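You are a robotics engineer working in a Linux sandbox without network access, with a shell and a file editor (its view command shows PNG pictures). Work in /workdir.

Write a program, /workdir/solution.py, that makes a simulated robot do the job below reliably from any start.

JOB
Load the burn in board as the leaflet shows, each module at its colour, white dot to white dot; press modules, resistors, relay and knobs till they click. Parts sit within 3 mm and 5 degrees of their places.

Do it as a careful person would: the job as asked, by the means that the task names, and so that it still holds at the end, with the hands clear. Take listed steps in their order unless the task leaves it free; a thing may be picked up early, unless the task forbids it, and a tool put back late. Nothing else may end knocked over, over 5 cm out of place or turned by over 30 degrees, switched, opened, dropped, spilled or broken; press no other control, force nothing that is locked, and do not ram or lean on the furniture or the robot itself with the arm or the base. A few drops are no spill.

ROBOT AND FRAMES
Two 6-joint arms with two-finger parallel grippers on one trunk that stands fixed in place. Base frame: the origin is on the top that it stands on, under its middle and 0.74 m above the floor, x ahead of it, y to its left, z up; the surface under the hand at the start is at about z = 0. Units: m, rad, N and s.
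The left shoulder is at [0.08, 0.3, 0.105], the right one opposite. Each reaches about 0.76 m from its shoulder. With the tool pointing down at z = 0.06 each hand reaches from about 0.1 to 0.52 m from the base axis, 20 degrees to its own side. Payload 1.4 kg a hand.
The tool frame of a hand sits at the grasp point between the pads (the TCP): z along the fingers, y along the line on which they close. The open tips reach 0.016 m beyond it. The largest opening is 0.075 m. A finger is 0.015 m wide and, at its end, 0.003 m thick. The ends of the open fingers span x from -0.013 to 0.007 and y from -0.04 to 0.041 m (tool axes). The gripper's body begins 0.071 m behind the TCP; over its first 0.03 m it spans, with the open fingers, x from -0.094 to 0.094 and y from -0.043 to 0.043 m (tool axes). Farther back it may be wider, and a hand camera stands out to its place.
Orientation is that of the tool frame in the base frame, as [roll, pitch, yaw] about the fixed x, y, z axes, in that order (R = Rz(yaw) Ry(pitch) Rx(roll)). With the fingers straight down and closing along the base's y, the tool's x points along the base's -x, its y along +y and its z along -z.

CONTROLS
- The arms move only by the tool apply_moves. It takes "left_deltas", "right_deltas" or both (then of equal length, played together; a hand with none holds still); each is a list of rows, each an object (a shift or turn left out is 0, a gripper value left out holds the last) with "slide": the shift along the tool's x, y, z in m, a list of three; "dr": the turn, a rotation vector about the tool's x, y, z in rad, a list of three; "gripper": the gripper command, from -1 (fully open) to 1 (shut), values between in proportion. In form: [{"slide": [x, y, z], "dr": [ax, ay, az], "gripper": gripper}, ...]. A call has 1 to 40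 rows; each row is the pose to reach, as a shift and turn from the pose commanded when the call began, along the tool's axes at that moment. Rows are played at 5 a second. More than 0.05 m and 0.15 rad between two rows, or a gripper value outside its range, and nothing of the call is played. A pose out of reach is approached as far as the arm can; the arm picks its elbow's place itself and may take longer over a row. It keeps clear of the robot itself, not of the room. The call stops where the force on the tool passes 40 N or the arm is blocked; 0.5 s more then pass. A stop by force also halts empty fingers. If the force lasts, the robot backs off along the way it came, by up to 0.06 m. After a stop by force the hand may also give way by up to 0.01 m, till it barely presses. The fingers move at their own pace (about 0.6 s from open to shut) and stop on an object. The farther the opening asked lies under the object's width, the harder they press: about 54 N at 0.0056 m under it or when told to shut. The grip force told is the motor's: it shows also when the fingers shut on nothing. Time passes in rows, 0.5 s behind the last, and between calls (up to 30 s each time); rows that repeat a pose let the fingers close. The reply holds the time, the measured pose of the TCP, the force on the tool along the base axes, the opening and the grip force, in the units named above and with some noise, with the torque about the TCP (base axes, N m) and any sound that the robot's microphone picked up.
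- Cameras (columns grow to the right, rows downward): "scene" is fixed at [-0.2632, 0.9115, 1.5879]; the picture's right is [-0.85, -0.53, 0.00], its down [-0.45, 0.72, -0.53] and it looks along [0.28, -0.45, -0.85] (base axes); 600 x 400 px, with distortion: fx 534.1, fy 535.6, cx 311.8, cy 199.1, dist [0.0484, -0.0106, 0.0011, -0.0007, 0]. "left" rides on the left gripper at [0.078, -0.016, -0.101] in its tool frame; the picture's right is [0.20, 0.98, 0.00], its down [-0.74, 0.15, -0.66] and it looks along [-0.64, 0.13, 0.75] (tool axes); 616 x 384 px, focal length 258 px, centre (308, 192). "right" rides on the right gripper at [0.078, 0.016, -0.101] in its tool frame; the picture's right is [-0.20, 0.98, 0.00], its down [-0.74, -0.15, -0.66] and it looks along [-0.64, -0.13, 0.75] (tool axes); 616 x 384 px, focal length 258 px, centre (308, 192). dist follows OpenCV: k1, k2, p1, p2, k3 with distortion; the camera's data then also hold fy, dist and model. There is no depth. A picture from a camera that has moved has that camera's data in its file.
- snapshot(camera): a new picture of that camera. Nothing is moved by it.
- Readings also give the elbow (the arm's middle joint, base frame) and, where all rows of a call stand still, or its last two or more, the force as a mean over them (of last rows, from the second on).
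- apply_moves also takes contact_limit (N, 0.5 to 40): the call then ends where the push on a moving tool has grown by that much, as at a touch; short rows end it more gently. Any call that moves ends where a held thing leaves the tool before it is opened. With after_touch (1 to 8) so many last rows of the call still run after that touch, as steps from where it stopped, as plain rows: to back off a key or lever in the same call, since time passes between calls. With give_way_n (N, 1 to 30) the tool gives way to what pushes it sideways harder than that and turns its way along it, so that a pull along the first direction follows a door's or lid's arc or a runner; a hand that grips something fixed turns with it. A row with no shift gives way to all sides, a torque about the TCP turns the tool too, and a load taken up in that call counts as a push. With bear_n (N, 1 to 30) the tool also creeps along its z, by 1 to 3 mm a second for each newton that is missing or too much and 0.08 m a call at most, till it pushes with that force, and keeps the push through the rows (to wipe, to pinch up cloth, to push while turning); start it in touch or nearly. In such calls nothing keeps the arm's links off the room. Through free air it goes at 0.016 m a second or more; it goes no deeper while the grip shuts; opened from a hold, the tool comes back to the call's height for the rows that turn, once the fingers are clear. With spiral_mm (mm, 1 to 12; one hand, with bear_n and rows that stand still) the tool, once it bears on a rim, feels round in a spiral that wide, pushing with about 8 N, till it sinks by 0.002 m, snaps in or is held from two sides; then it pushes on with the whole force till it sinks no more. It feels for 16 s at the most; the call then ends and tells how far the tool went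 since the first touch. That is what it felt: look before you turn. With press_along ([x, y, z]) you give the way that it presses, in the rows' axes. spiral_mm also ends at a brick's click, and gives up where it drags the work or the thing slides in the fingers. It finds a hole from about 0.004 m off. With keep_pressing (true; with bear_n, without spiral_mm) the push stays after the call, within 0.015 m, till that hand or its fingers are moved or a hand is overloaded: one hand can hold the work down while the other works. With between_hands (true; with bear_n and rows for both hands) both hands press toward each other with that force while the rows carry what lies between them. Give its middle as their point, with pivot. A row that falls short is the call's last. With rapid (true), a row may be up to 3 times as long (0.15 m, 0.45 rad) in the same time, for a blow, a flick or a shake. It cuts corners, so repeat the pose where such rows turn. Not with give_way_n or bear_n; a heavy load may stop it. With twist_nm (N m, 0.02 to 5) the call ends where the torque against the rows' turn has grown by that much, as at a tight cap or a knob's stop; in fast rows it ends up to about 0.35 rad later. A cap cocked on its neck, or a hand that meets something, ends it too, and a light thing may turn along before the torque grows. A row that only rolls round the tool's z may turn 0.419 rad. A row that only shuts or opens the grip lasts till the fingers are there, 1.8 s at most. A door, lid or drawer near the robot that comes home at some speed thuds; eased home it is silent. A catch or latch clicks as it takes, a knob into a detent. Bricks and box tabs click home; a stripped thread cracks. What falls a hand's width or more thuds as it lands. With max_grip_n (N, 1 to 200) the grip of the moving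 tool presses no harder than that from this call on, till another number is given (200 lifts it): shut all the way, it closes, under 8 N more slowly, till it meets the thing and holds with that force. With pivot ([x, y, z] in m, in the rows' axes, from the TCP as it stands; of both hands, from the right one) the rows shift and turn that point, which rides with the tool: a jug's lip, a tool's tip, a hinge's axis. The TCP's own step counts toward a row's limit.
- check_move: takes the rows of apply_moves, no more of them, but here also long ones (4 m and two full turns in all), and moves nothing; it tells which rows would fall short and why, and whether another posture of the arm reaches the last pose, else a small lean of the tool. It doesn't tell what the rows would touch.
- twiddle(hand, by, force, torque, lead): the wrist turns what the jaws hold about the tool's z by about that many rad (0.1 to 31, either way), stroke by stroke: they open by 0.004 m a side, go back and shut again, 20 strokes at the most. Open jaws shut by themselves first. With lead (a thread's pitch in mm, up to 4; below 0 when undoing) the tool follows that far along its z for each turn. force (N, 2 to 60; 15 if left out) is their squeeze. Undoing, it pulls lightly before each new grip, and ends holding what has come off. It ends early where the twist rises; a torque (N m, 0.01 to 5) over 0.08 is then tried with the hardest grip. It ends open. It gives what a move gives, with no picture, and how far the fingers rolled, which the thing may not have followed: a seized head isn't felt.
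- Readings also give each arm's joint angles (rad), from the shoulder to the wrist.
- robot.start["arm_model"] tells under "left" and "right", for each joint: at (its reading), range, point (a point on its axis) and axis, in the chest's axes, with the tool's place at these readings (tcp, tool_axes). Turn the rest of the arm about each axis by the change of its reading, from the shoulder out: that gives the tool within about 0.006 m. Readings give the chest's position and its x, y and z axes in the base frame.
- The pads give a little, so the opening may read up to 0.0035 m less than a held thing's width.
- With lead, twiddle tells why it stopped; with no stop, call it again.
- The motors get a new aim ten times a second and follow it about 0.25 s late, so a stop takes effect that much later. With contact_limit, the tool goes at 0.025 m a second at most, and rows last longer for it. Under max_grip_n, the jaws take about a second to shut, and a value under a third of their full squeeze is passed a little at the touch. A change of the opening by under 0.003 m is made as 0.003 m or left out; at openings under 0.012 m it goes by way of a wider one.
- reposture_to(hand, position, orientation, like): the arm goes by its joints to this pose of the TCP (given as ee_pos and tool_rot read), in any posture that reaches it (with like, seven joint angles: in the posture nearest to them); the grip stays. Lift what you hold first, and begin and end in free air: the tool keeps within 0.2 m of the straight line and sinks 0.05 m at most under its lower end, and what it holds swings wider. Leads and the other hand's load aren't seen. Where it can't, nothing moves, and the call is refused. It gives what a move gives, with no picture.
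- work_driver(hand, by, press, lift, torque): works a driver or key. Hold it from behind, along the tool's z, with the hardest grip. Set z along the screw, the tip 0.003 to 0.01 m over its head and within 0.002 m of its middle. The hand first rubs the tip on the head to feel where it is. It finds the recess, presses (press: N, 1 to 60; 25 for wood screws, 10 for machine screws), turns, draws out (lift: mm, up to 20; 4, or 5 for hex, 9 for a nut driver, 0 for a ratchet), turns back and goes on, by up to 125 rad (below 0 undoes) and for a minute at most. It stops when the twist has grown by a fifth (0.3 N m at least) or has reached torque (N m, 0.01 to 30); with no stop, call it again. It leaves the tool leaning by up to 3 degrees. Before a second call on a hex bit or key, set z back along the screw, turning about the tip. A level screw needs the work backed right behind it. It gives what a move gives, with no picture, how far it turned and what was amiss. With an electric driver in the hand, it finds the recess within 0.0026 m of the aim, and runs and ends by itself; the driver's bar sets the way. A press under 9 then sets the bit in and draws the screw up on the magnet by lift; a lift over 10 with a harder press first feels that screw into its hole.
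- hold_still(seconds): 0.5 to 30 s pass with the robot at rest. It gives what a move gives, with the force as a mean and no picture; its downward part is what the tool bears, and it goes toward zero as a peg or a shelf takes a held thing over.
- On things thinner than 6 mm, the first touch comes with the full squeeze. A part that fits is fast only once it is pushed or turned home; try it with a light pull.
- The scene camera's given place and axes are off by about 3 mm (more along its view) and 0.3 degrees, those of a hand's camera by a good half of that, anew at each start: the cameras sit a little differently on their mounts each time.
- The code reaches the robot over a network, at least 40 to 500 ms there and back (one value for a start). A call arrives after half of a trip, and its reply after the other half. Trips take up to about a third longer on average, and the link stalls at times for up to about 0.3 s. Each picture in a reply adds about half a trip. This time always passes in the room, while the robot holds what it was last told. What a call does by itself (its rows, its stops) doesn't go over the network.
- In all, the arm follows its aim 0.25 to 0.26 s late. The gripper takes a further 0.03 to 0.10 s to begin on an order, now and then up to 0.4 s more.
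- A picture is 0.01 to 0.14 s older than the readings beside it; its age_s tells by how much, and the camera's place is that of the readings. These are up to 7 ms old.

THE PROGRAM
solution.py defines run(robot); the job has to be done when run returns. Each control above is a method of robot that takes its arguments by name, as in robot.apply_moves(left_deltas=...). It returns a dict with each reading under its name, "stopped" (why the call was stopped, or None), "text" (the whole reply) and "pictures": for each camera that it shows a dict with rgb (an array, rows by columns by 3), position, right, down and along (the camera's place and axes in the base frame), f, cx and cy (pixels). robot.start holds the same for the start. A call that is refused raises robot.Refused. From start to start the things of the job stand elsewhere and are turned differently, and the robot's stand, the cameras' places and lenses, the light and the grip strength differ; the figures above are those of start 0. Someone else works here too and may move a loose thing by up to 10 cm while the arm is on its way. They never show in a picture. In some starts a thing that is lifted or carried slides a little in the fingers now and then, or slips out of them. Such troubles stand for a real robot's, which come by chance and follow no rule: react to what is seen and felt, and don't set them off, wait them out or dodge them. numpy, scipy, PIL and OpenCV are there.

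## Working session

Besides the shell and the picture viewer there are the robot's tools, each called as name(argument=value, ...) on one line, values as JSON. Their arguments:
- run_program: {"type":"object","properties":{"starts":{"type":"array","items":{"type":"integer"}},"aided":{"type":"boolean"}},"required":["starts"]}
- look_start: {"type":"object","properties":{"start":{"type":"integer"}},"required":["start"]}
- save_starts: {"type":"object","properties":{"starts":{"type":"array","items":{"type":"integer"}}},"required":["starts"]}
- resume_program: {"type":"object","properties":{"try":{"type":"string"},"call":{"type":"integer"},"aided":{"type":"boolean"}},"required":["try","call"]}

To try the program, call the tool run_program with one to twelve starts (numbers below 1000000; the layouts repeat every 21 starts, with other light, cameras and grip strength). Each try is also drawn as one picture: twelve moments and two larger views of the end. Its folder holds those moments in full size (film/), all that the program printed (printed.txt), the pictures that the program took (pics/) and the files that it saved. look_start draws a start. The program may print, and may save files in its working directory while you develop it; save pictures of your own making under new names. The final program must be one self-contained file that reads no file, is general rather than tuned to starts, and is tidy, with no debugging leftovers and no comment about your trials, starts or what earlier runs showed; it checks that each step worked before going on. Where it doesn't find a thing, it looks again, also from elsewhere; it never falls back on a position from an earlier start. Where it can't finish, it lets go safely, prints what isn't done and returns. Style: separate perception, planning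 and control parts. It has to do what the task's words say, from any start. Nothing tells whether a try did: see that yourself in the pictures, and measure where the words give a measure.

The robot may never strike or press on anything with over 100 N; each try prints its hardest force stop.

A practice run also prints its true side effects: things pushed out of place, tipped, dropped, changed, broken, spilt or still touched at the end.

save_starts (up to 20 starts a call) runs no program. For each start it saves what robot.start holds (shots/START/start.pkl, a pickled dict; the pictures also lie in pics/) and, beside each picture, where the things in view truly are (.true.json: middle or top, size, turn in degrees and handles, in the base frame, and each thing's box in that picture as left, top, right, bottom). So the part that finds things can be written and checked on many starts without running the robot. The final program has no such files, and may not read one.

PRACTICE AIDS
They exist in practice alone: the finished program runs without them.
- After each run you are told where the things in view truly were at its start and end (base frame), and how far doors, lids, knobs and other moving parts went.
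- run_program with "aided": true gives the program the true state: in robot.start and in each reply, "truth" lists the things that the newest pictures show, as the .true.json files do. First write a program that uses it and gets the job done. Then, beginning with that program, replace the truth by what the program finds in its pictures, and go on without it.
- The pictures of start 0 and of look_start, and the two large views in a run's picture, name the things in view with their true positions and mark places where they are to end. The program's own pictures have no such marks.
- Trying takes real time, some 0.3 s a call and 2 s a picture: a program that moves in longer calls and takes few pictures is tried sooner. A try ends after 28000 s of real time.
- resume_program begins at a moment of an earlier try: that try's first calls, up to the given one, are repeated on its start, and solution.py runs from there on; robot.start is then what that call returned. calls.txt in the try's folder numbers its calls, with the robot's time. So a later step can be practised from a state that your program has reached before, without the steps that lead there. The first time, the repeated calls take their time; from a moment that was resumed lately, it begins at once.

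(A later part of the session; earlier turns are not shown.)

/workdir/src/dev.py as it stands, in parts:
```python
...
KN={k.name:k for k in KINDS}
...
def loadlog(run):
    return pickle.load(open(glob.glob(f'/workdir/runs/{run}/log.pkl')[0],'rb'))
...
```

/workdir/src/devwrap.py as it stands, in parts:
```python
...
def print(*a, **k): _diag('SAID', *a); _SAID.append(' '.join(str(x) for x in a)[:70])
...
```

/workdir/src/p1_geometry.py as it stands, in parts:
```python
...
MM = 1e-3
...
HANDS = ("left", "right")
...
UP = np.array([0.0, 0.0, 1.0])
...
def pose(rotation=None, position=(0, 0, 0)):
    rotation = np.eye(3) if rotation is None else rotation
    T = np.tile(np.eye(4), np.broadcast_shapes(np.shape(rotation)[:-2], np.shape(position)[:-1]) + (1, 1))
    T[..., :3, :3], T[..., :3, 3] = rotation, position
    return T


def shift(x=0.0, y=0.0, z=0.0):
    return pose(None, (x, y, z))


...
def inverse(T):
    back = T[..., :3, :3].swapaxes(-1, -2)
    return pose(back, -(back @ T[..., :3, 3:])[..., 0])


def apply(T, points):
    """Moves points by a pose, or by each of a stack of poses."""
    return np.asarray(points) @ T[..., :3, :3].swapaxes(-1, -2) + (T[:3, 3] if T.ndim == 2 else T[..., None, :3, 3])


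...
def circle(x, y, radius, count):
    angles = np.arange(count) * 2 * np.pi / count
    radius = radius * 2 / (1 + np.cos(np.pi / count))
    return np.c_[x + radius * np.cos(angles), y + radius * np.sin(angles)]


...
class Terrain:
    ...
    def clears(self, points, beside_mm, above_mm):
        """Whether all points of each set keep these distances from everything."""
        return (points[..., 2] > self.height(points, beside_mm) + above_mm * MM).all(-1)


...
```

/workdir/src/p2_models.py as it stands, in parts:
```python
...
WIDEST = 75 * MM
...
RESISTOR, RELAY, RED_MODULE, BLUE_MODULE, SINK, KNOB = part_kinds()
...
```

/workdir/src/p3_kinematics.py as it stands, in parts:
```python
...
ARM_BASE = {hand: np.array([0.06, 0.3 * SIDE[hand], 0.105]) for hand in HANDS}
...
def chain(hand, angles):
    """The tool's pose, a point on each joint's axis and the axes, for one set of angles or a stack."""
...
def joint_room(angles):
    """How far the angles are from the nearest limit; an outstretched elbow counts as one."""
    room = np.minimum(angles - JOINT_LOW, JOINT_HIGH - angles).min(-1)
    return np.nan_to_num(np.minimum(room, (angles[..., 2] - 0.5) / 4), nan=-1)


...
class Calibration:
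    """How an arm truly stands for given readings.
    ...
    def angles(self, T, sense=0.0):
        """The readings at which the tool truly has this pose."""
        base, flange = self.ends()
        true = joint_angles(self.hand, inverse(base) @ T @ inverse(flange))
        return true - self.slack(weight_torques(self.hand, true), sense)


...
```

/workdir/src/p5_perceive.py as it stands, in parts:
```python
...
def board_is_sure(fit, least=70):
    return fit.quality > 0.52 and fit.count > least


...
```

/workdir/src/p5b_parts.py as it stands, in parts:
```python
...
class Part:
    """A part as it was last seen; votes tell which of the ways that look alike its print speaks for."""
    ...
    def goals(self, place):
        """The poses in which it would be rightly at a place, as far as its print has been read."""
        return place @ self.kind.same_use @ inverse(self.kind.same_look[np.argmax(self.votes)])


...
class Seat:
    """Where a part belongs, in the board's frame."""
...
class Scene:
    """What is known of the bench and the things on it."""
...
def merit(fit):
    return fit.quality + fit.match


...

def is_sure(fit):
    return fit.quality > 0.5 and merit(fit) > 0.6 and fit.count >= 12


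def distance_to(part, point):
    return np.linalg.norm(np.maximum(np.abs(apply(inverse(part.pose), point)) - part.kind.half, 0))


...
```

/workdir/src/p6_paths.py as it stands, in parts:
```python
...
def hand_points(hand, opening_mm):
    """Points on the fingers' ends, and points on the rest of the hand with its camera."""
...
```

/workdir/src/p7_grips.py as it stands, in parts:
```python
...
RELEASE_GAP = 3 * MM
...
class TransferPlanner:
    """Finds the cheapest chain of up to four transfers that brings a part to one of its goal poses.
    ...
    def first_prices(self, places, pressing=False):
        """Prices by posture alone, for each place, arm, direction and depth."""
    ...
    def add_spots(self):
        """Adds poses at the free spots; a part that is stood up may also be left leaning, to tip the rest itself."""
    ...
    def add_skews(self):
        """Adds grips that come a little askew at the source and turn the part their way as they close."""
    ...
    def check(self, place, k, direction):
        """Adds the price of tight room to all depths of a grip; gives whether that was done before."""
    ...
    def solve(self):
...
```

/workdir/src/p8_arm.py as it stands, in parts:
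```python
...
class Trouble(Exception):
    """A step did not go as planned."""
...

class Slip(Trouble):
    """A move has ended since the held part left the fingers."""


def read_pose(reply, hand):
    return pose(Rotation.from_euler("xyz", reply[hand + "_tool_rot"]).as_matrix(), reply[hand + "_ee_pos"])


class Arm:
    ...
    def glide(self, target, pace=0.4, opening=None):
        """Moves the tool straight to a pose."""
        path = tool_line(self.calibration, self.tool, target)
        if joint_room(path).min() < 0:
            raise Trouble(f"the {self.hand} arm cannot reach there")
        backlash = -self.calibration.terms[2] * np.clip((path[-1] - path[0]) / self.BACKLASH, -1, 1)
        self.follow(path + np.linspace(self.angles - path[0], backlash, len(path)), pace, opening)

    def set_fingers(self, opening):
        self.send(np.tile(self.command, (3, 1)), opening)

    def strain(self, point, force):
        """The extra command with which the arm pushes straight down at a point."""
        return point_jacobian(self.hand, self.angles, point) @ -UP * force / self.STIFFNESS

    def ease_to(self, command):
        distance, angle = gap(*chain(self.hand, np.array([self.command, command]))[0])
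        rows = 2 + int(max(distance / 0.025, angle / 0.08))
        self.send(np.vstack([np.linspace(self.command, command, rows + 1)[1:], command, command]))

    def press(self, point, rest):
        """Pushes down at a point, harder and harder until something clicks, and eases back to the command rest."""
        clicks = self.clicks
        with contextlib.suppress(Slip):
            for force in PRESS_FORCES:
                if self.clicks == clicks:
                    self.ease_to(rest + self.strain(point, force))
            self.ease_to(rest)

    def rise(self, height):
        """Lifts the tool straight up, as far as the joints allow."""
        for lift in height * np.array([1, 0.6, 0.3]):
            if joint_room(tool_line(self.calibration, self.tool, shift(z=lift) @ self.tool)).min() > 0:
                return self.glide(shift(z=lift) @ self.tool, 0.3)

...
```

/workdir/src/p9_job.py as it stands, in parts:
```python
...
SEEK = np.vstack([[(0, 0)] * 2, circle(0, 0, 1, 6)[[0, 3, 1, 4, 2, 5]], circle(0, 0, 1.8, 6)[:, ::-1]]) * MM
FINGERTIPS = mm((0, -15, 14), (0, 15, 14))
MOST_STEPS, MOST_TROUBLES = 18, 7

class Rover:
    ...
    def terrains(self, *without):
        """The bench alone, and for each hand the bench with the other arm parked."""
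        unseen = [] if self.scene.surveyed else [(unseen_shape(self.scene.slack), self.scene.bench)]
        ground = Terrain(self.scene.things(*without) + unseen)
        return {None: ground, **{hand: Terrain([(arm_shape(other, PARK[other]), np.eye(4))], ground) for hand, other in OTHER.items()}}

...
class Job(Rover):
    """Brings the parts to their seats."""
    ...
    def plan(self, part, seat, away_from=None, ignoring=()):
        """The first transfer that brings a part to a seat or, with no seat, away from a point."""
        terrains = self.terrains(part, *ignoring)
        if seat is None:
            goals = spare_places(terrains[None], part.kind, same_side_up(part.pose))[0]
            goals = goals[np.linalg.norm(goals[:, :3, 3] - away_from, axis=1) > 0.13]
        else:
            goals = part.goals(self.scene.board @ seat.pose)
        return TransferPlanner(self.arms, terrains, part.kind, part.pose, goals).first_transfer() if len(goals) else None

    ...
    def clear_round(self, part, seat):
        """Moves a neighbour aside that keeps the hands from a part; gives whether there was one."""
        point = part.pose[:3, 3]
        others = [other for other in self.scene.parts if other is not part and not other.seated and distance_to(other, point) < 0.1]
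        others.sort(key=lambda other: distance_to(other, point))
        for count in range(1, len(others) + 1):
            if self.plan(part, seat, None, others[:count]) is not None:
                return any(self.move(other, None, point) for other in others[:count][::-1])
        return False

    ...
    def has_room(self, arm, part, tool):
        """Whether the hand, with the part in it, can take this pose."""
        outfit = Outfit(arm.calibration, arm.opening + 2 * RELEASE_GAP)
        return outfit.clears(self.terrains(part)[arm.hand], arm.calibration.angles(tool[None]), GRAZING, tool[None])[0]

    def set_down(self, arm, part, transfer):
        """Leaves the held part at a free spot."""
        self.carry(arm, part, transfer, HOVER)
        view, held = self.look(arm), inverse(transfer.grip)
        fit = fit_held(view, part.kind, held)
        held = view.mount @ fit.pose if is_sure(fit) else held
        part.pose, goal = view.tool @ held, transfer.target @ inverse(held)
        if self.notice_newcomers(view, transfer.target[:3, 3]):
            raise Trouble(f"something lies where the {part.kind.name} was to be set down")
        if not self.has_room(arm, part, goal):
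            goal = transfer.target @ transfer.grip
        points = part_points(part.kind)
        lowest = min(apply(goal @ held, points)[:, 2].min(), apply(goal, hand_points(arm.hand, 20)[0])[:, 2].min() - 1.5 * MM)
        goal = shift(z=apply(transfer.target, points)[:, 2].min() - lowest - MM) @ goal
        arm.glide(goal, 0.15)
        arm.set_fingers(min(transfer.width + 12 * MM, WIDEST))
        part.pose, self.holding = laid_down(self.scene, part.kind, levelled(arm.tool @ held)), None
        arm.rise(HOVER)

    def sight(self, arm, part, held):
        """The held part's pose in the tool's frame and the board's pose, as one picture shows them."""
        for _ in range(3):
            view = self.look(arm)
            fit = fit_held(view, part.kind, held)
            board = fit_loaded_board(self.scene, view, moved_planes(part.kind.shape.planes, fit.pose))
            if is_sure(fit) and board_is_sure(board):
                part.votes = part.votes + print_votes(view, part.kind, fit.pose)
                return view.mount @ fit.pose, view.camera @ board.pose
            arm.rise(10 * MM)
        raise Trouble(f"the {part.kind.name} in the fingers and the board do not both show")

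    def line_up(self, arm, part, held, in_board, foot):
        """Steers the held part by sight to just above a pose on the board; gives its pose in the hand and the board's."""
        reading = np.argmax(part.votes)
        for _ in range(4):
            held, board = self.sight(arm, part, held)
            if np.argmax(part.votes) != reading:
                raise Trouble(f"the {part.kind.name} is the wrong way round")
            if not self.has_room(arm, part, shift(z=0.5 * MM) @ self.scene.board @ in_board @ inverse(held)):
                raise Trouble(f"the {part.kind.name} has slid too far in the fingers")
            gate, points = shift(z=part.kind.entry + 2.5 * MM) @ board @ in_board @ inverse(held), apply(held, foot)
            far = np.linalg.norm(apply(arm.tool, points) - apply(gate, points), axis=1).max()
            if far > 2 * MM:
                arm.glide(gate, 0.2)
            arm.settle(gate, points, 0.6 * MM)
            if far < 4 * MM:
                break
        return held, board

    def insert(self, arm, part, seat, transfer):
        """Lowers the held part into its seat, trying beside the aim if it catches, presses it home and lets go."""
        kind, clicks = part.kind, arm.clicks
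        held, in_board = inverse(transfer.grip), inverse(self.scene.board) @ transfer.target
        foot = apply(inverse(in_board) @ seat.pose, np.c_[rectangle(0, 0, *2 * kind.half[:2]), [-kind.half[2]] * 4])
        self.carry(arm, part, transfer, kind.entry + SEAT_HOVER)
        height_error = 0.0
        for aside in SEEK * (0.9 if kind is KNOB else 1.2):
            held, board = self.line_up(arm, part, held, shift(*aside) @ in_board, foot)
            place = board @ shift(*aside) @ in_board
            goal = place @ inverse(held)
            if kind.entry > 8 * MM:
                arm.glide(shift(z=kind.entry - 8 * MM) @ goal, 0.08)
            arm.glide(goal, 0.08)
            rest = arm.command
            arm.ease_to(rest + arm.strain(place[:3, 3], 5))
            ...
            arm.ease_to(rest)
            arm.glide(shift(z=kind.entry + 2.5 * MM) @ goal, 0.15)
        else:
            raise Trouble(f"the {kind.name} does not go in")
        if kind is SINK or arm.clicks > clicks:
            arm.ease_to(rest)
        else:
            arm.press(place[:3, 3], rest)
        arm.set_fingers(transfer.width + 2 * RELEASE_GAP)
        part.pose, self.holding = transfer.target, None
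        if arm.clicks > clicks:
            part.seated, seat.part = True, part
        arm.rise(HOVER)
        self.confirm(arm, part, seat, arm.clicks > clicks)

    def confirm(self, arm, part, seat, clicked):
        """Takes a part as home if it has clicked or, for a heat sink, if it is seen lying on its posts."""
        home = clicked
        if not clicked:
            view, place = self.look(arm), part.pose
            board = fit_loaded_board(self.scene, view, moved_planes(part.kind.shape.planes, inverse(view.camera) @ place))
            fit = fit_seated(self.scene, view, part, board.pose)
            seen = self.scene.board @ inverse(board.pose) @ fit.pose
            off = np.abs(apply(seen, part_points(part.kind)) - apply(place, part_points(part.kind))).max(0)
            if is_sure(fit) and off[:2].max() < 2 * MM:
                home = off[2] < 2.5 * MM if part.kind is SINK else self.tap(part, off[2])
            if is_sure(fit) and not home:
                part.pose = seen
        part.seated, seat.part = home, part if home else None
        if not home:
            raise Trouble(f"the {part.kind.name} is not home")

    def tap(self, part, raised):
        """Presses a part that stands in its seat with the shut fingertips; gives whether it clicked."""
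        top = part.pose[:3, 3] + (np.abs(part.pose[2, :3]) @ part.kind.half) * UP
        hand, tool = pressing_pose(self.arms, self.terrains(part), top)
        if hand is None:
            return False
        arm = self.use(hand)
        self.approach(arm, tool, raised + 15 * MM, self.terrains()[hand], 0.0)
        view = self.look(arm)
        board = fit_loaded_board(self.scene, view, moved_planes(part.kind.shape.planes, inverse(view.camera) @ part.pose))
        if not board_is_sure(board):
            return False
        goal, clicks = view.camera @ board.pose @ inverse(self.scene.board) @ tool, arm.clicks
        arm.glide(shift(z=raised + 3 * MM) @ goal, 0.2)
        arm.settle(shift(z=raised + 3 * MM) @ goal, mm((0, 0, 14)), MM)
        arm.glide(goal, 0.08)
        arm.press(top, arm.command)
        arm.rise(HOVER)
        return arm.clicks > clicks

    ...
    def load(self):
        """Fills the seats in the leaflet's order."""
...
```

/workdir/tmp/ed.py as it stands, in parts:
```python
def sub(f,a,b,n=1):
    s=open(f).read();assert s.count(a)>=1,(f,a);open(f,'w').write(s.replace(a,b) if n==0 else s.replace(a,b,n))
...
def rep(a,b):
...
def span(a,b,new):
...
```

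```bash
cd /workdir; PYTHONPATH=tmp python - <<'E'
from ed import *
rep('''def is_sure(fit):
    return fit.quality > 0.5 and merit(fit) > 0.6 and fit.count >= 12
''','''def is_traced(fit):
    """Whether a part's edges show where it is expected; in the hand's shade its colours may not."""
    return fit.quality > 0.5 and fit.count >= 10


def is_sure(fit):
    return is_traced(fit) and merit(fit) > 0.6
''')
rep("held = view.mount @ fit.pose if is_sure(fit) else held","held = view.mount @ fit.pose if is_traced(fit) else held")
rep("if is_sure(fit) and board_is_sure(board):","if is_traced(fit) and board_is_sure(board):")
rep("if is_sure(fit) and off[:2].max() < 2 * MM:","if is_traced(fit) and off[:2].max() < 2 * MM:")
rep("if is_sure(fit) and not home:","if is_traced(fit) and not home:")
rep("self.has_room(arm, part, shift(z=0.5 * MM) @ self.scene.board","self.has_room(arm, part, shift(z=1.5 * MM) @ self.scene.board")
span('''class Slip(Trouble):''','''def read_pose''','')
E
grep -n "Slip" src/p*.py; sed -n 1,30p src/p8_arm.py; cat tmp/ed.py
```

```text
src/p8_arm.py:99:                    raise Slip(f"the part has slipped from the {self.hand} hand")
src/p8_arm.py:160:        with contextlib.suppress(Slip):


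# ======================================================================================
# Control: one arm
# ======================================================================================

PRESS_FORCES = (12, 18, 24, 29, 34)
SOUNDS = {"snap": 1, "click": 1, "pop": -1}


class Trouble(Exception):
    """A step did not go as planned."""
    weight = 1


class Stuck(Trouble):
    """Nothing can be done for a seat as things stand."""
    weight = 3


def read_pose(reply, hand):
    return pose(Rotation.from_euler("xyz", reply[hand + "_tool_rot"]).as_matrix(), reply[hand + "_ee_pos"])


class Arm:
    """Moves one arm through its joints, making up for their friction and their softness."""

    STIFFNESS = np.array([80.0, 80, 80, 10, 10, 10])
    JERK = np.array([2.0, 3, 3, 2.5, 2.5, 2.5]) * 1e-3
    BACKLASH = 3e-3
def sub(f,a,b,n=1):
    s=open(f).read();assert s.count(a)>=1,(f,a);open(f,'w').write(s.replace(a,b) if n==0 else s.replace(a,b,n))
def cut(f,a,b,new):
    s=open(f).read();i=s.index(a);j=s.index(b,i) if b else len(s);open(f,'w').write(s[:i]+new+s[j:])

import glob
def rep(a,b):
    fs=[f for f in sorted(glob.glob('/workdir/src/p[0-9]*.py')) if a in open(f).read()];assert len(fs)==1 and open(fs[0]).read().count(a)==1,(fs,a);sub(fs[0],a,b)
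def span(a,b,new):
    fs=[f for f in sorted(glob.glob('/workdir/src/p[0-9]*.py')) if a in open(f).read()];assert len(fs)==1,(fs,a);cut(fs[0],a,b,new)
```

```bash
cd /workdir; awk '$1>=49 && $1<=75' runs/016_start13/diag.txt | cut -c1-200; echo; awk '$1>=205 && $1<=262' runs/016_start13/diag.txt | cut -c1-200; echo; awk '$1>=560 && $1<=625' runs/016_start13/diag.txt | cut -c1-250; cat tmp/pl.py
```

```text
49 survey 19 parts, least merit 1.51 l0.99+0.9 l0.91+0.9 l0.48+0.8 l0.53+0.7 l0.34+0.6 l0.83+0.7 l0.89+0.8 l0.84+0.6
60  pick resistor left at 0.555 0.278 0.005 tilt 20>20 w28 cost 5.4 final 0 l0.70+0.8
65   down at 0.160 -0.100 h0.96+0.5
65 SAID resistor 1: no clear way for the left arm

211   lined up held moved 0.5mm 0.6deg, board off 1.3mm h0.84-0.1 B0.84/873 h0.85-0.1 B0.85/849
217   pressed 3 steps
219 resistor 3: clicked 1 home 1
219   no plan resistor [0.639 0.214 0.006]
219 SAID resistor 4: no resistor is found within reach
225   search resistor -> 4 l0.73+0.9
225   no plan resistor [0.64  0.214 0.006]
225 SAID resistor 4: no resistor is found within reach
229   search resistor -> 4 l0.73+0.9 l0.70+0.9
231   no plan resistor [0.642 0.209 0.006]
231 SAID resistor 4: the resistor cannot be reached
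241  pick relay right at 0.478 -0.092 0.010 tilt 20>20 w32 cost 4.8 final 0 l0.56+0.0 l0.68+0.1 l0.59+0.9
246   down at 0.415 -0.415 h0.56+0.9
254  pick relay right at 0.415 -0.414 0.010 tilt 45>35 w22 cost 3.2 final 0 l0.86+0.9 l0.74+0.9
259   down at 0.290 -0.340 h0.74+0.8

564   pressed 2 steps B0.76/1075 s0.83+0.6 B0.83/1014
565   tap True
565 blue module 3: clicked 0 home 1
573  pick blue module right at 0.139 -0.001 0.010 tilt 5>5 w40 cost 3.3 final 0 l0.79+0.5 l0.78+0.5
573   down at 0.155 0.025
573 SAID blue module 4: no clear way for the right arm
579   down at 0.155 0.025 h0.83+0.4
586  pick blue module left at 0.156 0.024 0.008 tilt 5>5 w26 cost 2.2 final 1 l0.76+0.7
603   lined up held moved 1.4mm 2.5deg, board off 3.0mm h0.66+0.4 B0.80/788 h0.72+0.3 B0.78/747
611    call apply_moves {'stopped': 'stopped in row 1 (left hand): the arm was blocked (hand on something outside); the commanded pose is now the measured one'}
611   pressed 5 steps
611 SAID blue module 4: the left arm fell short: stopped in row 1 (left hand): the arm was blocked (hand on something outside); the commanded pose is now the measured one
618   down at 0.155 -0.095 h0.69+0.6
import sys;sys.path.insert(0,'/workdir/src')
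from dev import *
PARK={h: np.array([0.35 * SIDE[h], -0.65, 2.15, 1.35, 0, 0]) for h in HANDS}
def load(run):
    D=pickle.load(open(f'/workdir/tmp/sc_{run}.pkl','rb'));arms={h:types.SimpleNamespace(hand=h,calibration=Calibration(h),angles=PARK[h]) for h in HANDS}
    for h in HANDS: arms[h].calibration.terms=D['terms'][h]
    sc=Scene(arms);sc.board,sc.leaflet,sc.mat=D['board'],D['leaflet'],D['mat'];sc.bench=shift(*sc.board[:2,3]);sc.slack=0
    for n,T,m in D['parts']:
        if m<1: continue
        k=KN[n]
        if n=='knob': T=pose(None,T[:3,3])
        if n=='resistor' and 0:pass
        if n=='relay':
            T=[T@S for S in k.same_look if abs((T@S)[2,0])>.8][0]
        L=levelled(T)
        if gap(L,T)[1]<.12: T=L;T[2,3]=sc.support(T[:3,3])+np.abs(T[2,:3])@k.half
        sc.parts.append(Part(k,T,m))
    return sc
def terrains(sc,part):
    g=Terrain(sc.things(part))
    return {None:g,**{h:Terrain([(arm_shape(o,PARK[o]),np.eye(4))],g) for h,o in (HANDS,HANDS[::-1])}}
def desc(pl):
    o=''
    for a,b,k,d,dep in pl.chain:
        G=pl.grips.poses[d,dep];t=[np.degrees(np.arctan2((pl.places[p]@G)[2,0],-(pl.places[p]@G)[2,2])) for p in (a,b)]
        o+='LR'[k]+('*' if a in pl.skews else '')+('%d>%d'%(round(t[0]),round(t[1])) if abs(t[0])+abs(t[1])>3 else '')
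    return o
if __name__=='__main__':
  for run in RUNS[int(sys.argv[1])::int(sys.argv[2])]:
    sc=load(run);seats=board_seats([]);out='';ts=[]
    cols='blue red blue red red blue blue red'.split()
    for s,c in zip(seats[5:13],cols): s.kind=KN[c+' module']
    for s in seats:
        parts=sorted([p for p in sc.parts if p.kind is s.kind and not p.seated],key=lambda p:-p.pose[1,3])
        rest=sorted([q for q in seats if q.kind is s.kind and q.part is None],key=lambda q:q.pose[0,3])
        if not parts: continue
        p=parts[min(rest.index(s),len(parts)-1)];t=time.time()
        pl=TransferPlanner(sc.arms,terrains(sc,p),s.kind,p.pose,sc.board@s.pose@s.kind.same_use);tr=pl.first_transfer();ts.append(time.time()-t)
        out+=' '+(desc(pl)+':%.1f'%tr.cost if tr else 'FAIL(%s %.2f %.2f)'%(s.kind.name,*p.pose[:2,3]));s.part=p;p.seated=True;p.pose=sc.board@s.pose
    print(run[4:],out,'t %.1f max %.1f'%(sum(ts),max(ts)),flush=True)
```

```bash
cd /workdir; PYTHONPATH=tmp python - <<'E'
from ed import *
rep('raise Slip(f"the part has slipped','raise Trouble(f"the part has slipped')
span('    def press(self, point, rest):','    def rise(self','''    def press(self, point, rest, most):
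        """Pushes down at a point, harder and harder until something clicks, and eases back to the command rest."""
        clicks = self.clicks
        with contextlib.suppress(Trouble):
            for force in np.arange(12, most + 1, 5.5):
                if self.clicks == clicks:
                    self.ease_to(rest + self.strain(point, force))
            self.ease_to(rest)

''')
rep('PRESS_FORCES = (12, 18, 24, 29, 34)\n','')
rep('arm.press(top, arm.command)','arm.press(top, arm.command, TAP_FORCE)')
rep('MOST_STEPS, MOST_TROUBLES = 18, 7','HOLD_FORCE, TAP_FORCE = 29, 34\nMOST_STEPS, MOST_TROUBLES = 18, 7')
span('        height_error = 0.0\n','        arm.set_fingers(transfer.width + 2 * RELEASE_GAP)','''        height_error, pressed = 0.0, False
        for aside in SEEK * (0.9 if kind is KNOB else 1.2):
            held, board = self.line_up(arm, part, held, shift(*aside) @ in_board, foot)
            place = board @ shift(*aside) @ in_board
            goal = place @ inverse(held)
            if kind.entry > 8 * MM:
                arm.glide(shift(z=kind.entry - 8 * MM) @ goal, 0.08)
            arm.glide(goal, 0.08)
            rest = arm.command
            arm.ease_to(rest + arm.strain(place[:3, 3], 5))
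            standing = (apply(arm.tool @ held, foot) - apply(place, foot))[:, 2].mean()
            entered = standing - height_error < 0.5 * kind.entry
            if entered and kind is not SINK and arm.clicks == clicks:
                arm.press(place[:3, 3], rest, HOLD_FORCE)
                entered, pressed = pressed or standing < MM, True
            else:
                height_error = np.clip(standing - kind.entry, height_error, 1.5 * MM)
                arm.ease_to(rest)
            if entered or arm.clicks > clicks:
                break
            arm.glide(shift(z=kind.entry + 2.5 * MM) @ goal, 0.15)
        else:
            raise Trouble(f"the {kind.name} does not go in")
''')
E
grep -n "resistor" runs/016_start13/diag.txt | awk -F: '{print $2 $3}' | awk '$1>231' | cut -c1-200; cat tmp/t1.py
```

```text
704  pick resistor left at 0.644 0.215 0.005 tilt 45>45 w28 cost 8.6 final 0 l0.46+0.3 l0.75+0.4
718  pick resistor left at 0.323 0.249 0.011 tilt 35>45 w28 cost 3.4 final 0 l0.93+1.0
733  pick resistor right at 0.156 0.027 0.014 tilt 5>5 w28 cost 1.5 final 1 l0.81+0.6
750 resistor 4 clicked 1 home 1
import sys;sys.path.insert(0,'/workdir/src')
from dev import *
L=loadlog(sys.argv[1]);seen=None
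for e in L['log']:
    if e['kind']=='call' and e['name']=='snapshot' and int(sys.argv[3])<=e['n']<=int(sys.argv[4]):
        ts=[(t['centre'],t['tilt']) for t in e['reply'].get('truth') or [] if sys.argv[2] in t['name']]
        if ts!=seen: print(e['n'],ts)
        seen=ts
```

```bash
cd /workdir; cat > tmp/rp.py <<'E'
"re-plan from a logged plan entry: rp.py RUN n"
import sys;sys.path.insert(0,'/workdir/src');sys.path.insert(0,'/workdir/tmp')
from dev import *
def job_at(L,P):
    arms={h:types.SimpleNamespace(hand=h,calibration=Calibration(h),angles=P['angles'][h],opening=WIDEST) for h in HANDS}
    for h in HANDS: arms[h].calibration.terms=P['terms'][h];arms[h].calibration.shunned=list(P['shunned'][h])
    sc=Scene(arms);sc.board,sc.leaflet,sc.mat,sc.bench=P['board'],P['leaflet'],P['mat'],P['bench'];sc.slack=0;sc.surveyed=True
    sc.parts=[Part(KN[k],T,m,v,s) for (k,T,m,s),v in zip(P['parts'],P['allvotes'])]
    j=Job.__new__(Job);j.arms=arms;j.scene=sc
    return j
def plans(run):
    f=f'/workdir/tmp/plans_{run}.pkl'
    if not os.path.exists(f): pickle.dump([e for e in loadlog(run)['log'] if e['kind']=='plan'],open(f,'wb'))
    return pickle.load(open(f,'rb'))
def show(j,part):
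    t=j.terrains()[None];im=np.clip(t.heights/0.05,0,1)**.6*255;im=cv2.cvtColor(im.astype(np.uint8),cv2.COLOR_GRAY2BGR)
    c=((part.pose[:2,3]-t.CORNER)/MM).astype(int);cv2.circle(im,(int(c[1]),int(c[0])),25,(0,0,255),1)
    for h in HANDS: c=((ARM_BASE[h][:2]-t.CORNER)/MM).astype(int);cv2.circle(im,(int(c[1]),int(c[0])),5,(0,255,0),-1)
    cv2.imwrite('/workdir/tmp/a.png',cv2.resize(im[::-1,::-1],None,fx=.7,fy=.7,interpolation=cv2.INTER_AREA))
if __name__=='__main__':
    P=[e for e in plans(sys.argv[1]) if e['n']>=int(sys.argv[2])][0];j=job_at(None,P);part=j.scene.parts[P['part']]
    seat=P['seat'] and Seat(P['seat'],part.kind,P['seatpose']);t0=time.time();t=j.plan(part,seat,part.pose[:3,3])
    print(P['n'],part.kind.name,part.pose.round(3),t and (t.hand,t.cost),time.time()-t0);show(j,part)
E
python tmp/rp.py 016_start13 219
```

```text
219 resistor [[ 0.027  0.    -1.     0.639]
 [ 1.     0.     0.027  0.214]
 [ 0.    -1.    -0.     0.006]
 [ 0.     0.     0.     1.   ]] None 4.190743923187256
```

View /workdir/tmp/a.png

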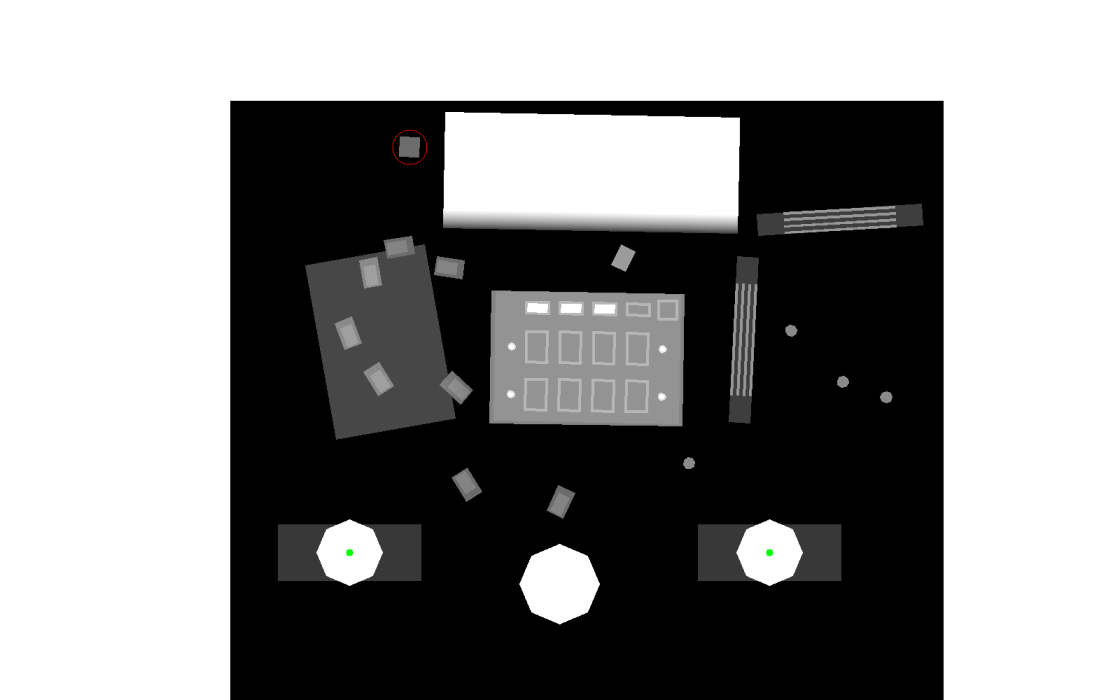

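```bash
cd /workdir; cat > tmp/rp2.py <<'E'
import sys;sys.path.insert(0,'/workdir/tmp')
from rp import *
P=[e for e in plans(sys.argv[1]) if e['n']>=int(sys.argv[2])][0];j=job_at(None,P);part=j.scene.parts[P['part']]
print(part.votes, len(P['shunned']['left']))
ts=j.terrains(part);pl=TransferPlanner(j.arms,ts,part.kind,part.pose,part.goals(j.scene.board@P['seatpose']));pl.add_spots();pl.add_skews()
for s in pl.at_source:
  for k,h in enumerate(HANDS):
    ds=np.flatnonzero(np.isfinite(pl.prices[s,k]).any(-1));before=len(ds)
    for d in ds: pl.check(s,k,d)
    ok=np.flatnonzero(np.isfinite(pl.prices[s,k]).any(-1))
    if before: print(s,pl.skews.get(s,0*UP).round(2),h,before,[(d,round(float(np.degrees(np.arccos(-(pl.places[s]@pl.grips.poses[d,5])[2,2])))),round(float(pl.prices[s,k,d].min()),1)) for d in ok.tolist()])
print(pl.solve())
E
python tmp/rp2.py 016_start13 219; sed -n 1,75p src/p3_kinematics.py
```

```text
[-0.7005 -0.7006  2.6913 -0.677  -0.677  -0.7005 -0.7006  2.6913] 1
2 [0. 0. 0.] left 4 []
483 [0.   0.49 0.  ] left 3 []
484 [-0.21  0.49 -0.  ] left 7 []
486 [-0.    0.49 -0.21] left 5 []
487 [0.   0.49 0.21] left 3 []
488 [0.   0.24 0.  ] left 4 []
491 [-0.    0.24 -0.21] left 5 []
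492 [0.   0.24 0.21] left 4 []
495 [ 0.   -0.   -0.21] left 3 []
496 [0.   0.   0.21] left 4 []
497 [ 0.   -0.24  0.  ] left 3 []
498 [-0.21 -0.24  0.  ] left 6 []
500 [ 0.   -0.24 -0.21] left 3 []
501 [ 0.   -0.24  0.21] left 5 []
502 [ 0.   -0.49  0.  ] left 3 []
503 [-0.21 -0.49  0.  ] left 4 []
505 [ 0.   -0.49 -0.21] left 2 []
506 [ 0.   -0.49  0.21] left 5 []
(inf, [])


# ======================================================================================
# Kinematics
# ======================================================================================

JOINT_LOW = np.array([-2.5, -1.53, 0.035, -1.535, -1.535, -2.059])
JOINT_HIGH = np.array([2.5, 2.059, 3.054, 1.535, 1.535, 2.059])
SHOULDER, UPPER_ARM, FOREARM, WRIST = 0.02, 0.264, (0.245, 0.06), 0.074
LINKS = [((0, 0, 0), 2, 0.0), ((SHOULDER, 0, 0), 1, 0.0), ((0, 0, UPPER_ARM), 1, -np.pi / 2),
         ((FOREARM[0], 0, FOREARM[1]), 1, -np.pi / 2), ((0, 0, -WRIST), 0, 0.0), ((0, 0, 0), 2, 0.0)]
DOWN = np.diag([-1.0, 1, -1, 1])
WRIST_TO_TOOL = shift(-0.044, 0, -0.1663) @ DOWN
ARM_BASE = {hand: np.array([0.06, 0.3 * SIDE[hand], 0.105]) for hand in HANDS}
CAMERA_MOUNT = {"left": from_vector([0.078, -0.016, -0.1012, -0.599, -0.4875, 1.304]),
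                "right": from_vector([0.0777, 0.016, -0.102, -0.514, -0.632, 1.690])}


def chain(hand, angles):
    """The tool's pose, a point on each joint's axis and the axes, for one set of angles or a stack."""
    T, points, axes = pose(None, ARM_BASE[hand]), [], []
    for k, (offset, axis, zero) in enumerate(LINKS):
        T = T @ pose(None, offset) @ turn(axis, angles[..., k] + zero)
        points.append(T[..., :3, 3])
        axes.append(T[..., :3, axis])
    return T @ WRIST_TO_TOOL, np.stack(points, -2), np.stack(axes, -2)


def joint_angles(hand, T):
    """The angles that give a tool pose with the elbow up; NaN where it is too far."""
    wrist = T @ inverse(WRIST_TO_TOOL)
    centre = wrist[..., :3, 3] - ARM_BASE[hand]
    pan = heading(centre)
    M = turn(2, -pan) @ wrist
    pitch = np.arctan2(M[..., 0, 2], M[..., 2, 2])
    out = np.hypot(centre[..., 0], centre[..., 1]) - SHOULDER + WRIST * np.sin(pitch)
    high = centre[..., 2] + WRIST * np.cos(pitch)
    forearm = np.hypot(*FOREARM)
    cosine = (out ** 2 + high ** 2 - UPPER_ARM ** 2 - forearm ** 2) / (2 * UPPER_ARM * forearm)
    bend = np.arccos(np.where(np.abs(cosine) < 0.99, cosine, np.nan))
    lift = np.arctan2(out, high) - np.arctan2(forearm * np.sin(bend), UPPER_ARM + forearm * cosine)
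    elbow = bend + np.arctan2(FOREARM[1], FOREARM[0])
    return np.stack([pan, lift, elbow, pitch - lift - elbow + np.pi, np.arcsin(np.clip(-M[..., 1, 2], -1, 1)),
                     np.arctan2(M[..., 1, 0], M[..., 1, 1])], axis=-1)


def joint_room(angles):
    """How far the angles are from the nearest limit; an outstretched elbow counts as one."""
    room = np.minimum(angles - JOINT_LOW, JOINT_HIGH - angles).min(-1)
    return np.nan_to_num(np.minimum(room, (angles[..., 2] - 0.5) / 4), nan=-1)


def body_room(hand, angles):
    """How much farther the hand is from its own arm's base and upper arm than the robot wants it to be."""
    tool, joints, _ = chain(hand, angles)
    points = apply(tool, np.array([CAMERA_MOUNT[hand][:3, 3], (-0.03, 0, -0.05), (-0.044, 0, -0.13)]))
    rooms = []
    for a, b, wanted in ((joints[..., :1, :] * (1, 1, 0), joints[..., :1, :], mm(96, 120, 105)),
                         (joints[..., 1:2, :], joints[..., 2:3, :], mm(75, 112, 92))):
        share = np.clip(((points - a) * (b - a)).sum(-1) / np.square(b - a).sum(-1), 0, 1)
        rooms.append((np.linalg.norm(points - a - share[..., None] * (b - a), axis=-1) - wanted).min(-1))
    return np.nan_to_num(np.minimum(*rooms), nan=-1)


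def point_jacobian(hand, angles, point):
    """How a point that rides with the tool moves for each joint, one row a joint."""
    _, points, axes = chain(hand, angles)
    return np.cross(axes, point[..., None, :] - points)


def weight_torques(hand, angles):
    """Roughly the torque that the arm's own weight puts on each joint."""
    tool, points, axes = chain(hand, angles)
    upper, fore, wrist = ((points[..., k, :] + points[..., k + 1, :]) / 2 for k in (1, 2, 3))
    gripper = (tool @ (-0.04, 0, -0.09, 1))[..., :3]
```

```bash
cd /workdir; sed -n 200,254p src/p2_models.py; sed -n 228,281p src/p1_geometry.py; cat >> tmp/rp2.py <<'E'
s=pl.at_source[0];k=0;arm=j.arms['left'];G=pl.grips
pr=pl.first_prices(pl.places[[s]])[0,0]
for d in np.flatnonzero(np.isfinite(pr).any(-1)):
  for dep in np.flatnonzero(np.isfinite(pr[d])):
    T=pl.places[s]@G.poses[d,dep];a=arm.calibration.angles(T[None]);ends,rest=hand_points('left',round(G.widths[d]/MM)+8)
    jo=chain('left',a)[1];wr=np.stack([jo[:,3],jo[:,4],(jo[:,2]+jo[:,3]*2)/3,(jo[:,2]*2+jo[:,3])/3,(T[None]@(-0.044,0,-0.12,1))[:,:3]],1)
    t=ts['left']
    print(d,dep,'tilt',round(np.degrees(np.arccos(-T[2,2]))),'w',G.widths[d],a.round(2),'room',joint_room(a).round(3),'wrist',t.clears(wr,44,40),'ends',t.clears(apply(T[None],ends),2,1),'rest',t.clears(apply(T[None],rest),6,2), 'wr',wr[0].round(3).tolist())
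E
python tmp/rp2.py 016_start13 219 | tail -n +21
```

```text
    for side in (-1, 1):
        shape.block(circle(0.06, 0.3 * side, 0.045, 8), 0, 0.15)
        shape.block(rectangle(0.06, 0.3 * side, 0.08, 0.205), 0, 0.004)
    return shape


@lru_cache(maxsize=None)
def surroundings_shape(slack=0.0):
    """The wall and the neighbours' gear, from the middle of the bench; slack is how well that is known."""
    shape = Shape()
    shape.block(rectangle(BENCH_BACK + 0.2 - slack, 0, 0.4, 2), 0, 1.0)
    for side in (-1, 1):
        shape.block(rectangle(0, (BENCH_SIDE + 0.25 - slack) * side, 1.2, 0.5), 0, 0.085)
        shape.block(rectangle(0.3 - slack, (BENCH_SIDE + 0.26 - slack) * side, 0.5, 0.5), 0, 0.4)
    return shape


def unseen_shape(slack=0.0):
    """Where parts and the leaflet may stand as long as they have not been found."""
    shape = Shape()
    shape.block(rectangle(0, 0, 1.2, 1.6), 0, 0.06)
    shape.solid([(x - slack, y, z) for y in (-0.32 - slack, 0.32 + slack)
                 for x, z in ((0.16, 0), (0.25, 0.32), (0.5, 0.32), (0.5, 0))])
    return shape


def leaflet_shape():
    """The leaflet on its stand; x runs back from the middle of its lower edge."""
    shape = Shape()
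    shape.solid([(x, y, z) for y in mm(-210, 210) for x, z in mm((0, 0), (0, 5), (149, 263), (165, 263), (165, 0))])
    lean, y = np.array([0.5, 0, 0.866]), np.arange(-205, 206, 10)
    sheet = [(up, across, 1) for up in (4, 12) for across in y]
    sheet += [(up, side * across, sign) for up in (4, 12, 25) for side in (-1, 1)
              for across, sign in ((198, 4), (206, 4), (216, -4), (226, -4))]
    for up, across, weight in sheet:
        shape.paint("white", [mm(0, across, 5) + lean * up * MM], UP, weight)
    for x in (-6, -14):
        shape.paint("white", np.c_[x + 0 * y, y, 0 * y] * MM, UP, -1)
    return shape


def mat_shape():
    shape = Shape()
    shape.block(rectangle(*mm(0, 0, 252, 172)), 0, MAT_TOP)
    x, y = np.mgrid[-140:141:10, -100:101:10].reshape(2, -1)
    inside = (np.abs(x) < 125) & (np.abs(y) < 85)
    for part, weight in ((inside, 1), (~inside, -1)):
        shape.paint("pink", np.c_[x * MM, y * MM, MAT_TOP + 0 * x][part], UP, weight)
    return shape


BOARD, LEAFLET, MAT, STAND = board_shape(), leaflet_shape(), mat_shape(), stand_shape()
RESISTOR, RELAY, RED_MODULE, BLUE_MODULE, SINK, KNOB = part_kinds()
MODULES = (RED_MODULE, BLUE_MODULE)
KINDS = (SINK, *MODULES, RELAY, RESISTOR, KNOB)
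    return result


class Terrain:
    """How high things stand, on a grid of 1 mm, and the same with everything widened by a margin."""

    CORNER = np.array([-0.15, -0.8])
    CELLS = np.array([1000, 1600])

    def __init__(self, things, ground=None):
        self.heights = np.zeros(self.CELLS, np.float32) if ground is None else ground.heights.copy()
        self.widened = {}
        for shape, T in things:
            self.add(shape, T)

    def add(self, shape, T):
        for corners, planes in zip(shape.hulls, moved_planes(shape.planes, T)):
            corners = apply(T, corners)
            cells = np.round((corners[:, :2] - self.CORNER) / MM).astype(np.int32)
            low, high = np.clip(cells.min(0), 0, self.CELLS - 1), np.clip(cells.max(0) + 1, 1, self.CELLS)
            inside = np.zeros(high - low, np.uint8)
            cv2.fillConvexPoly(inside, cv2.convexHull(np.ascontiguousarray((cells - low)[:, ::-1], np.int32)), 1)
            x, y = (np.arange(a, b) * MM + origin for a, b, origin in zip(low, high, self.CORNER))
            top = np.full(inside.shape, corners[:, 2].max())
            for a, b, c, d in planes[(planes[:, 2] > 0.1) & (planes[:, 2] < 0.9999)]:
                top = np.minimum(top, -(a * x[:, None] + b * y + d) / c)
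            window = self.heights[low[0]:high[0], low[1]:high[1]]
            np.maximum(window, top * inside, out=window, casting="unsafe")

    def height(self, points, margin_mm=0):
        """The greatest height within an even number of millimetres of each point."""
        if margin_mm not in self.widened:
            start = max((m for m in self.widened if m < margin_mm), default=0)
            heights = self.widened.get(start, self.heights)
            for element in (cv2.MORPH_RECT, cv2.MORPH_CROSS):
                heights = cv2.dilate(heights, cv2.getStructuringElement(element, (3, 3)), iterations=(margin_mm - start) // 2)
            self.widened[margin_mm] = heights
        cells = np.clip(np.nan_to_num((points[..., :2] - self.CORNER) / MM + 0.5), 0, self.CELLS - 1).astype(np.int32)
        return self.widened[margin_mm][cells[..., 0], cells[..., 1]]

    def clears(self, points, beside_mm, above_mm):
        """Whether all points of each set keep these distances from everything."""
        return (points[..., 2] > self.height(points, beside_mm) + above_mm * MM).all(-1)


def surface_points(corners, spacing):
    """Points all over a convex solid, about this far apart."""
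    points = [corners]
    for a, b, c in corners[ConvexHull(corners).simplices]:
        n = int(max(np.linalg.norm(b - a), np.linalg.norm(c - a), np.linalg.norm(c - b)) / spacing * 1.5) + 1
        u, v = (np.array(np.triu_indices(n + 1)) / n)[..., None]
        points.append(a + u * (b - a) + (1 - v) * (c - a))
    points = np.vstack(points)
    return points[np.unique(np.round(points / spacing), axis=0, return_index=True)[1]]
9 3 tilt 45 w 0.028 [[-0.17  0.72  1.42  0.19  0.13  0.18]] room [0.23] wrist [ True] ends [ True] rest [False] wr [[0.486, 0.228, 0.223], [0.539, 0.219, 0.173], [0.408, 0.241, 0.25], [0.329, 0.255, 0.277], [0.571, 0.216, 0.136]]
9 4 tilt 45 w 0.028 [[-0.17  0.72  1.42  0.19  0.13  0.18]] room [0.229] wrist [ True] ends [ True] rest [False] wr [[0.487, 0.228, 0.222], [0.54, 0.219, 0.172], [0.409, 0.241, 0.249], [0.33, 0.255, 0.276], [0.572, 0.216, 0.135]]
9 5 tilt 45 w 0.028 [[-0.17  0.73  1.41  0.19  0.13  0.18]] room [0.228] wrist [ True] ends [ True] rest [False] wr [[0.488, 0.228, 0.221], [0.542, 0.219, 0.17], [0.41, 0.241, 0.248], [0.331, 0.254, 0.275], [0.573, 0.216, 0.134]]
9 6 tilt 45 w 0.028 [[-0.17  0.73  1.41  0.19  0.13  0.18]] room [0.227] wrist [ True] ends [ True] rest [False] wr [[0.489, 0.228, 0.22], [0.542, 0.219, 0.17], [0.411, 0.241, 0.248], [0.332, 0.254, 0.275], [0.574, 0.216, 0.134]]
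9 7 tilt 45 w 0.028 [[-0.17  0.73  1.4   0.19  0.13  0.18]] room [0.226] wrist [ True] ends [ True] rest [False] wr [[0.49, 0.228, 0.22], [0.543, 0.219, 0.169], [0.411, 0.241, 0.247], [0.333, 0.254, 0.274], [0.575, 0.216, 0.133]]
10 4 tilt 40 w 0.028 [[-0.16  0.79  1.25  0.38  0.12  0.18]] room [0.188] wrist [ True] ends [ True] rest [False] wr [[0.507, 0.227, 0.235], [0.555, 0.219, 0.179], [0.426, 0.24, 0.254], [0.345, 0.253, 0.273], [0.584, 0.216, 0.141]]
10 5 tilt 40 w 0.028 [[-0.16  0.79  1.25  0.37  0.12  0.18]] room [0.187] wrist [ True] ends [ True] rest [False] wr [[0.508, 0.227, 0.234], [0.556, 0.219, 0.178], [0.427, 0.24, 0.253], [0.346, 0.253, 0.271], [0.585, 0.216, 0.14]]
10 6 tilt 40 w 0.028 [[-0.16  0.8   1.24  0.37  0.12  0.18]] room [0.186] wrist [ True] ends [ True] rest [False] wr [[0.508, 0.227, 0.233], [0.557, 0.219, 0.178], [0.427, 0.24, 0.252], [0.347, 0.253, 0.271], [0.585, 0.216, 0.139]]
10 7 tilt 40 w 0.028 [[-0.16  0.8   1.24  0.37  0.12  0.18]] room [0.185] wrist [ True] ends [ True] rest [False] wr [[0.509, 0.227, 0.232], [0.558, 0.219, 0.177], [0.428, 0.24, 0.251], [0.347, 0.253, 0.27], [0.586, 0.216, 0.138]]
10 8 tilt 40 w 0.028 [[-0.16  0.8   1.24  0.37  0.12  0.18]] room [0.184] wrist [ True] ends [ True] rest [False] wr [[0.51, 0.227, 0.231], [0.558, 0.219, 0.176], [0.429, 0.24, 0.25], [0.348, 0.253, 0.269], [0.586, 0.216, 0.137]]
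11 5 tilt 35 w 0.028 [[-0.16  0.88  1.05  0.57  0.11  0.19]] room [0.137] wrist [ True] ends [ True] rest [False] wr [[0.528, 0.225, 0.244], [0.572, 0.218, 0.185], [0.446, 0.239, 0.254], [0.363, 0.252, 0.264], [0.596, 0.215, 0.144]]
11 6 tilt 35 w 0.028 [[-0.16  0.88  1.04  0.57  0.11  0.19]] room [0.136] wrist [ True] ends [ True] rest [False] wr [[0.529, 0.225, 0.243], [0.572, 0.218, 0.184], [0.446, 0.239, 0.253], [0.364, 0.252, 0.263], [0.597, 0.215, 0.143]]
11 7 tilt 35 w 0.028 [[-0.16  0.89  1.04  0.57  0.11  0.19]] room [0.135] wrist [ True] ends [ True] rest [False] wr [[0.529, 0.225, 0.243], [0.573, 0.218, 0.183], [0.447, 0.238, 0.252], [0.364, 0.252, 0.262], [0.598, 0.215, 0.142]]
11 8 tilt 35 w 0.028 [[-0.16  0.89  1.04  0.57  0.11  0.19]] room [0.134] wrist [ True] ends [ True] rest [False] wr [[0.53, 0.225, 0.242], [0.573, 0.218, 0.182], [0.447, 0.238, 0.252], [0.365, 0.252, 0.261], [0.598, 0.215, 0.141]]
12 5 tilt 30 w 0.028 [[-0.15  1.01  0.78  0.8   0.1   0.19]] room [0.069] wrist [ True] ends [ True] rest [False] wr [[0.549, 0.224, 0.253], [0.588, 0.218, 0.19], [0.466, 0.237, 0.251], [0.383, 0.25, 0.249], [0.609, 0.215, 0.147]]
12 6 tilt 30 w 0.028 [[-0.15  1.01  0.77  0.8   0.1   0.19]] room [0.068] wrist [ True] ends [ True] rest [False] wr [[0.55, 0.224, 0.252], [0.588, 0.218, 0.189], [0.467, 0.237, 0.25], [0.384, 0.25, 0.248], [0.609, 0.215, 0.146]]
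12 7 tilt 30 w 0.028 [[-0.15  1.01  0.77  0.8   0.1   0.19]] room [0.068] wrist [ True] ends [ True] rest [False] wr [[0.55, 0.224, 0.251], [0.589, 0.218, 0.188], [0.467, 0.237, 0.249], [0.384, 0.25, 0.247], [0.61, 0.215, 0.145]]
12 8 tilt 30 w 0.028 [[-0.15  1.02  0.77  0.8   0.1   0.19]] room [0.067] wrist [ True] ends [ True] rest [False] wr [[0.551, 0.224, 0.251], [0.589, 0.218, 0.188], [0.468, 0.237, 0.248], [0.385, 0.25, 0.246], [0.61, 0.215, 0.144]]
12 9 tilt 30 w 0.028 [[-0.15  1.02  0.76  0.8   0.1   0.19]] room [0.066] wrist [ True] ends [ True] rest [False] wr [[0.551, 0.224, 0.25], [0.59, 0.218, 0.187], [0.468, 0.237, 0.247], [0.385, 0.25, 0.245], [0.611, 0.215, 0.144]]
```

```bash
cd /workdir; PYTHONPATH=tmp python - <<'E'
from ed import *
rep("and distance_to(other, point) < 0.1]","and distance_to(other, point) < HAND_SPAN]")
rep("goals[:, :3, 3] - away_from, axis=1) > 0.13]","goals[:, :3, 3] - away_from, axis=1) > HAND_SPAN + part.kind.half.max()]")
rep("HOLD_FORCE, TAP_FORCE","HAND_SPAN = 0.17\nHOLD_FORCE, TAP_FORCE") if 0 else None
sub('/workdir/src/p9_job.py',"HOLD_FORCE, TAP_FORCE = 29, 34","HAND_SPAN = 0.17\nHOLD_FORCE, TAP_FORCE = 29, 34")
E
cat > tmp/rp3.py <<'E'
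import sys;sys.path.insert(0,'/workdir/tmp')
from rp import *
P=[e for e in plans(sys.argv[1]) if e['n']>=int(sys.argv[2])][0];j=job_at(None,P);part=j.scene.parts[P['part']]
seat=Seat(P['seat'],part.kind,P['seatpose'])
def mv(p,s,a=None):
    t=j.plan(p,s,a);print('move',p.kind.name,p.pose[:3,3].round(3),t and t.target[:3,3].round(3))
    if t: p.pose=t.target
    return t is not None
j.move=mv
for _ in range(4):
    t0=time.time();print(j.clear_round(part,seat),time.time()-t0)
    t=j.plan(part,seat)
    if t: print(t.cost);break
E
python tmp/rp3.py 016_start13 219; awk '$1>=150 && $1<=175' runs/016_start9/diag.txt | cut -c1-300;  awk '$1>=510 && $1<=545' runs/016_start9/diag.txt | cut -c1-250; awk '$1>=255 && $1<=300' runs/016_start14/diag.txt | cut -c1-250
```

```text
move blue module [0.496 0.229 0.009] [0.28  0.205 0.015]
True 6.849546670913696
8.620149
155  pick resistor left at 0.493 0.100 0.005 tilt 20>20 w28 cost 5.5 final 0 l0.45+0.7 l0.50+0.7 l0.57+0.7 l0.30+0.5 l0.31+0.5
160   down at 0.155 -0.135 h0.56-0.0
164    call apply_moves {'right hand out of reach, approached as far as the arm can': "row 1 (row 1: the arm would meet the robot's body; short by 0.007 m and 0.017 rad)"}
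164  pick resistor right at 0.157 -0.135 0.006 tilt 35>45 w28 cost 3.6 final 0 l0.97+1.0
164 SAID resistor 3: the right arm fell short: row 1 (row 1: the arm would meet the robot's body; short by 0.007 m and 0.017 rad)
173  pick resistor right at 0.156 -0.134 0.005 tilt 40>40 w28 cost 3.7 final 0 l0.78+0.6
514   lined up held moved 1.9mm 1.0deg, board off 2.0mm h0.80+0.5 B0.83/1069 h0.84+0.5 B0.81/958
519   pressed 2 steps
521 blue module 3: clicked 1 home 1
530  pick blue module left at 0.505 0.145 0.012 tilt 5>5 w40 cost 2.3 final 1 l0.71+0.6
530 SAID blue module 4: the left arm cannot reach there
536   down at 0.500 0.390 h0.81+0.4
545  pick blue module left at 0.502 0.389 0.008 tilt 5>5 w40 cost 2.1 final 1 l0.71+0.6 l0.71+0.6
261   lined up held moved 0.9mm 1.6deg, board off 0.5mm h0.82+0.6 B0.81/438 h0.81+0.6 B0.78/382 h0.84+0.6 B0.79/409
266   pressed 2 steps
268 resistor 4: clicked 1 home 1
270 SAID relay 1: the relay is not where it was
275   search relay -> 1 l0.38-0.6 l0.41-0.6 l0.63+0.9 l0.82+0.9
277 SAID relay 1: the relay is not where it was
282   search relay -> 1 l0.33-0.4 l0.35-0.4 l0.65+0.9 l0.83+0.9
291  pick relay right at 0.478 -0.104 0.011 tilt 20>20 w22 cost 4.7 final 0 l0.74+0.9
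296   down at 0.380 -0.415 h0.75+0.9
```

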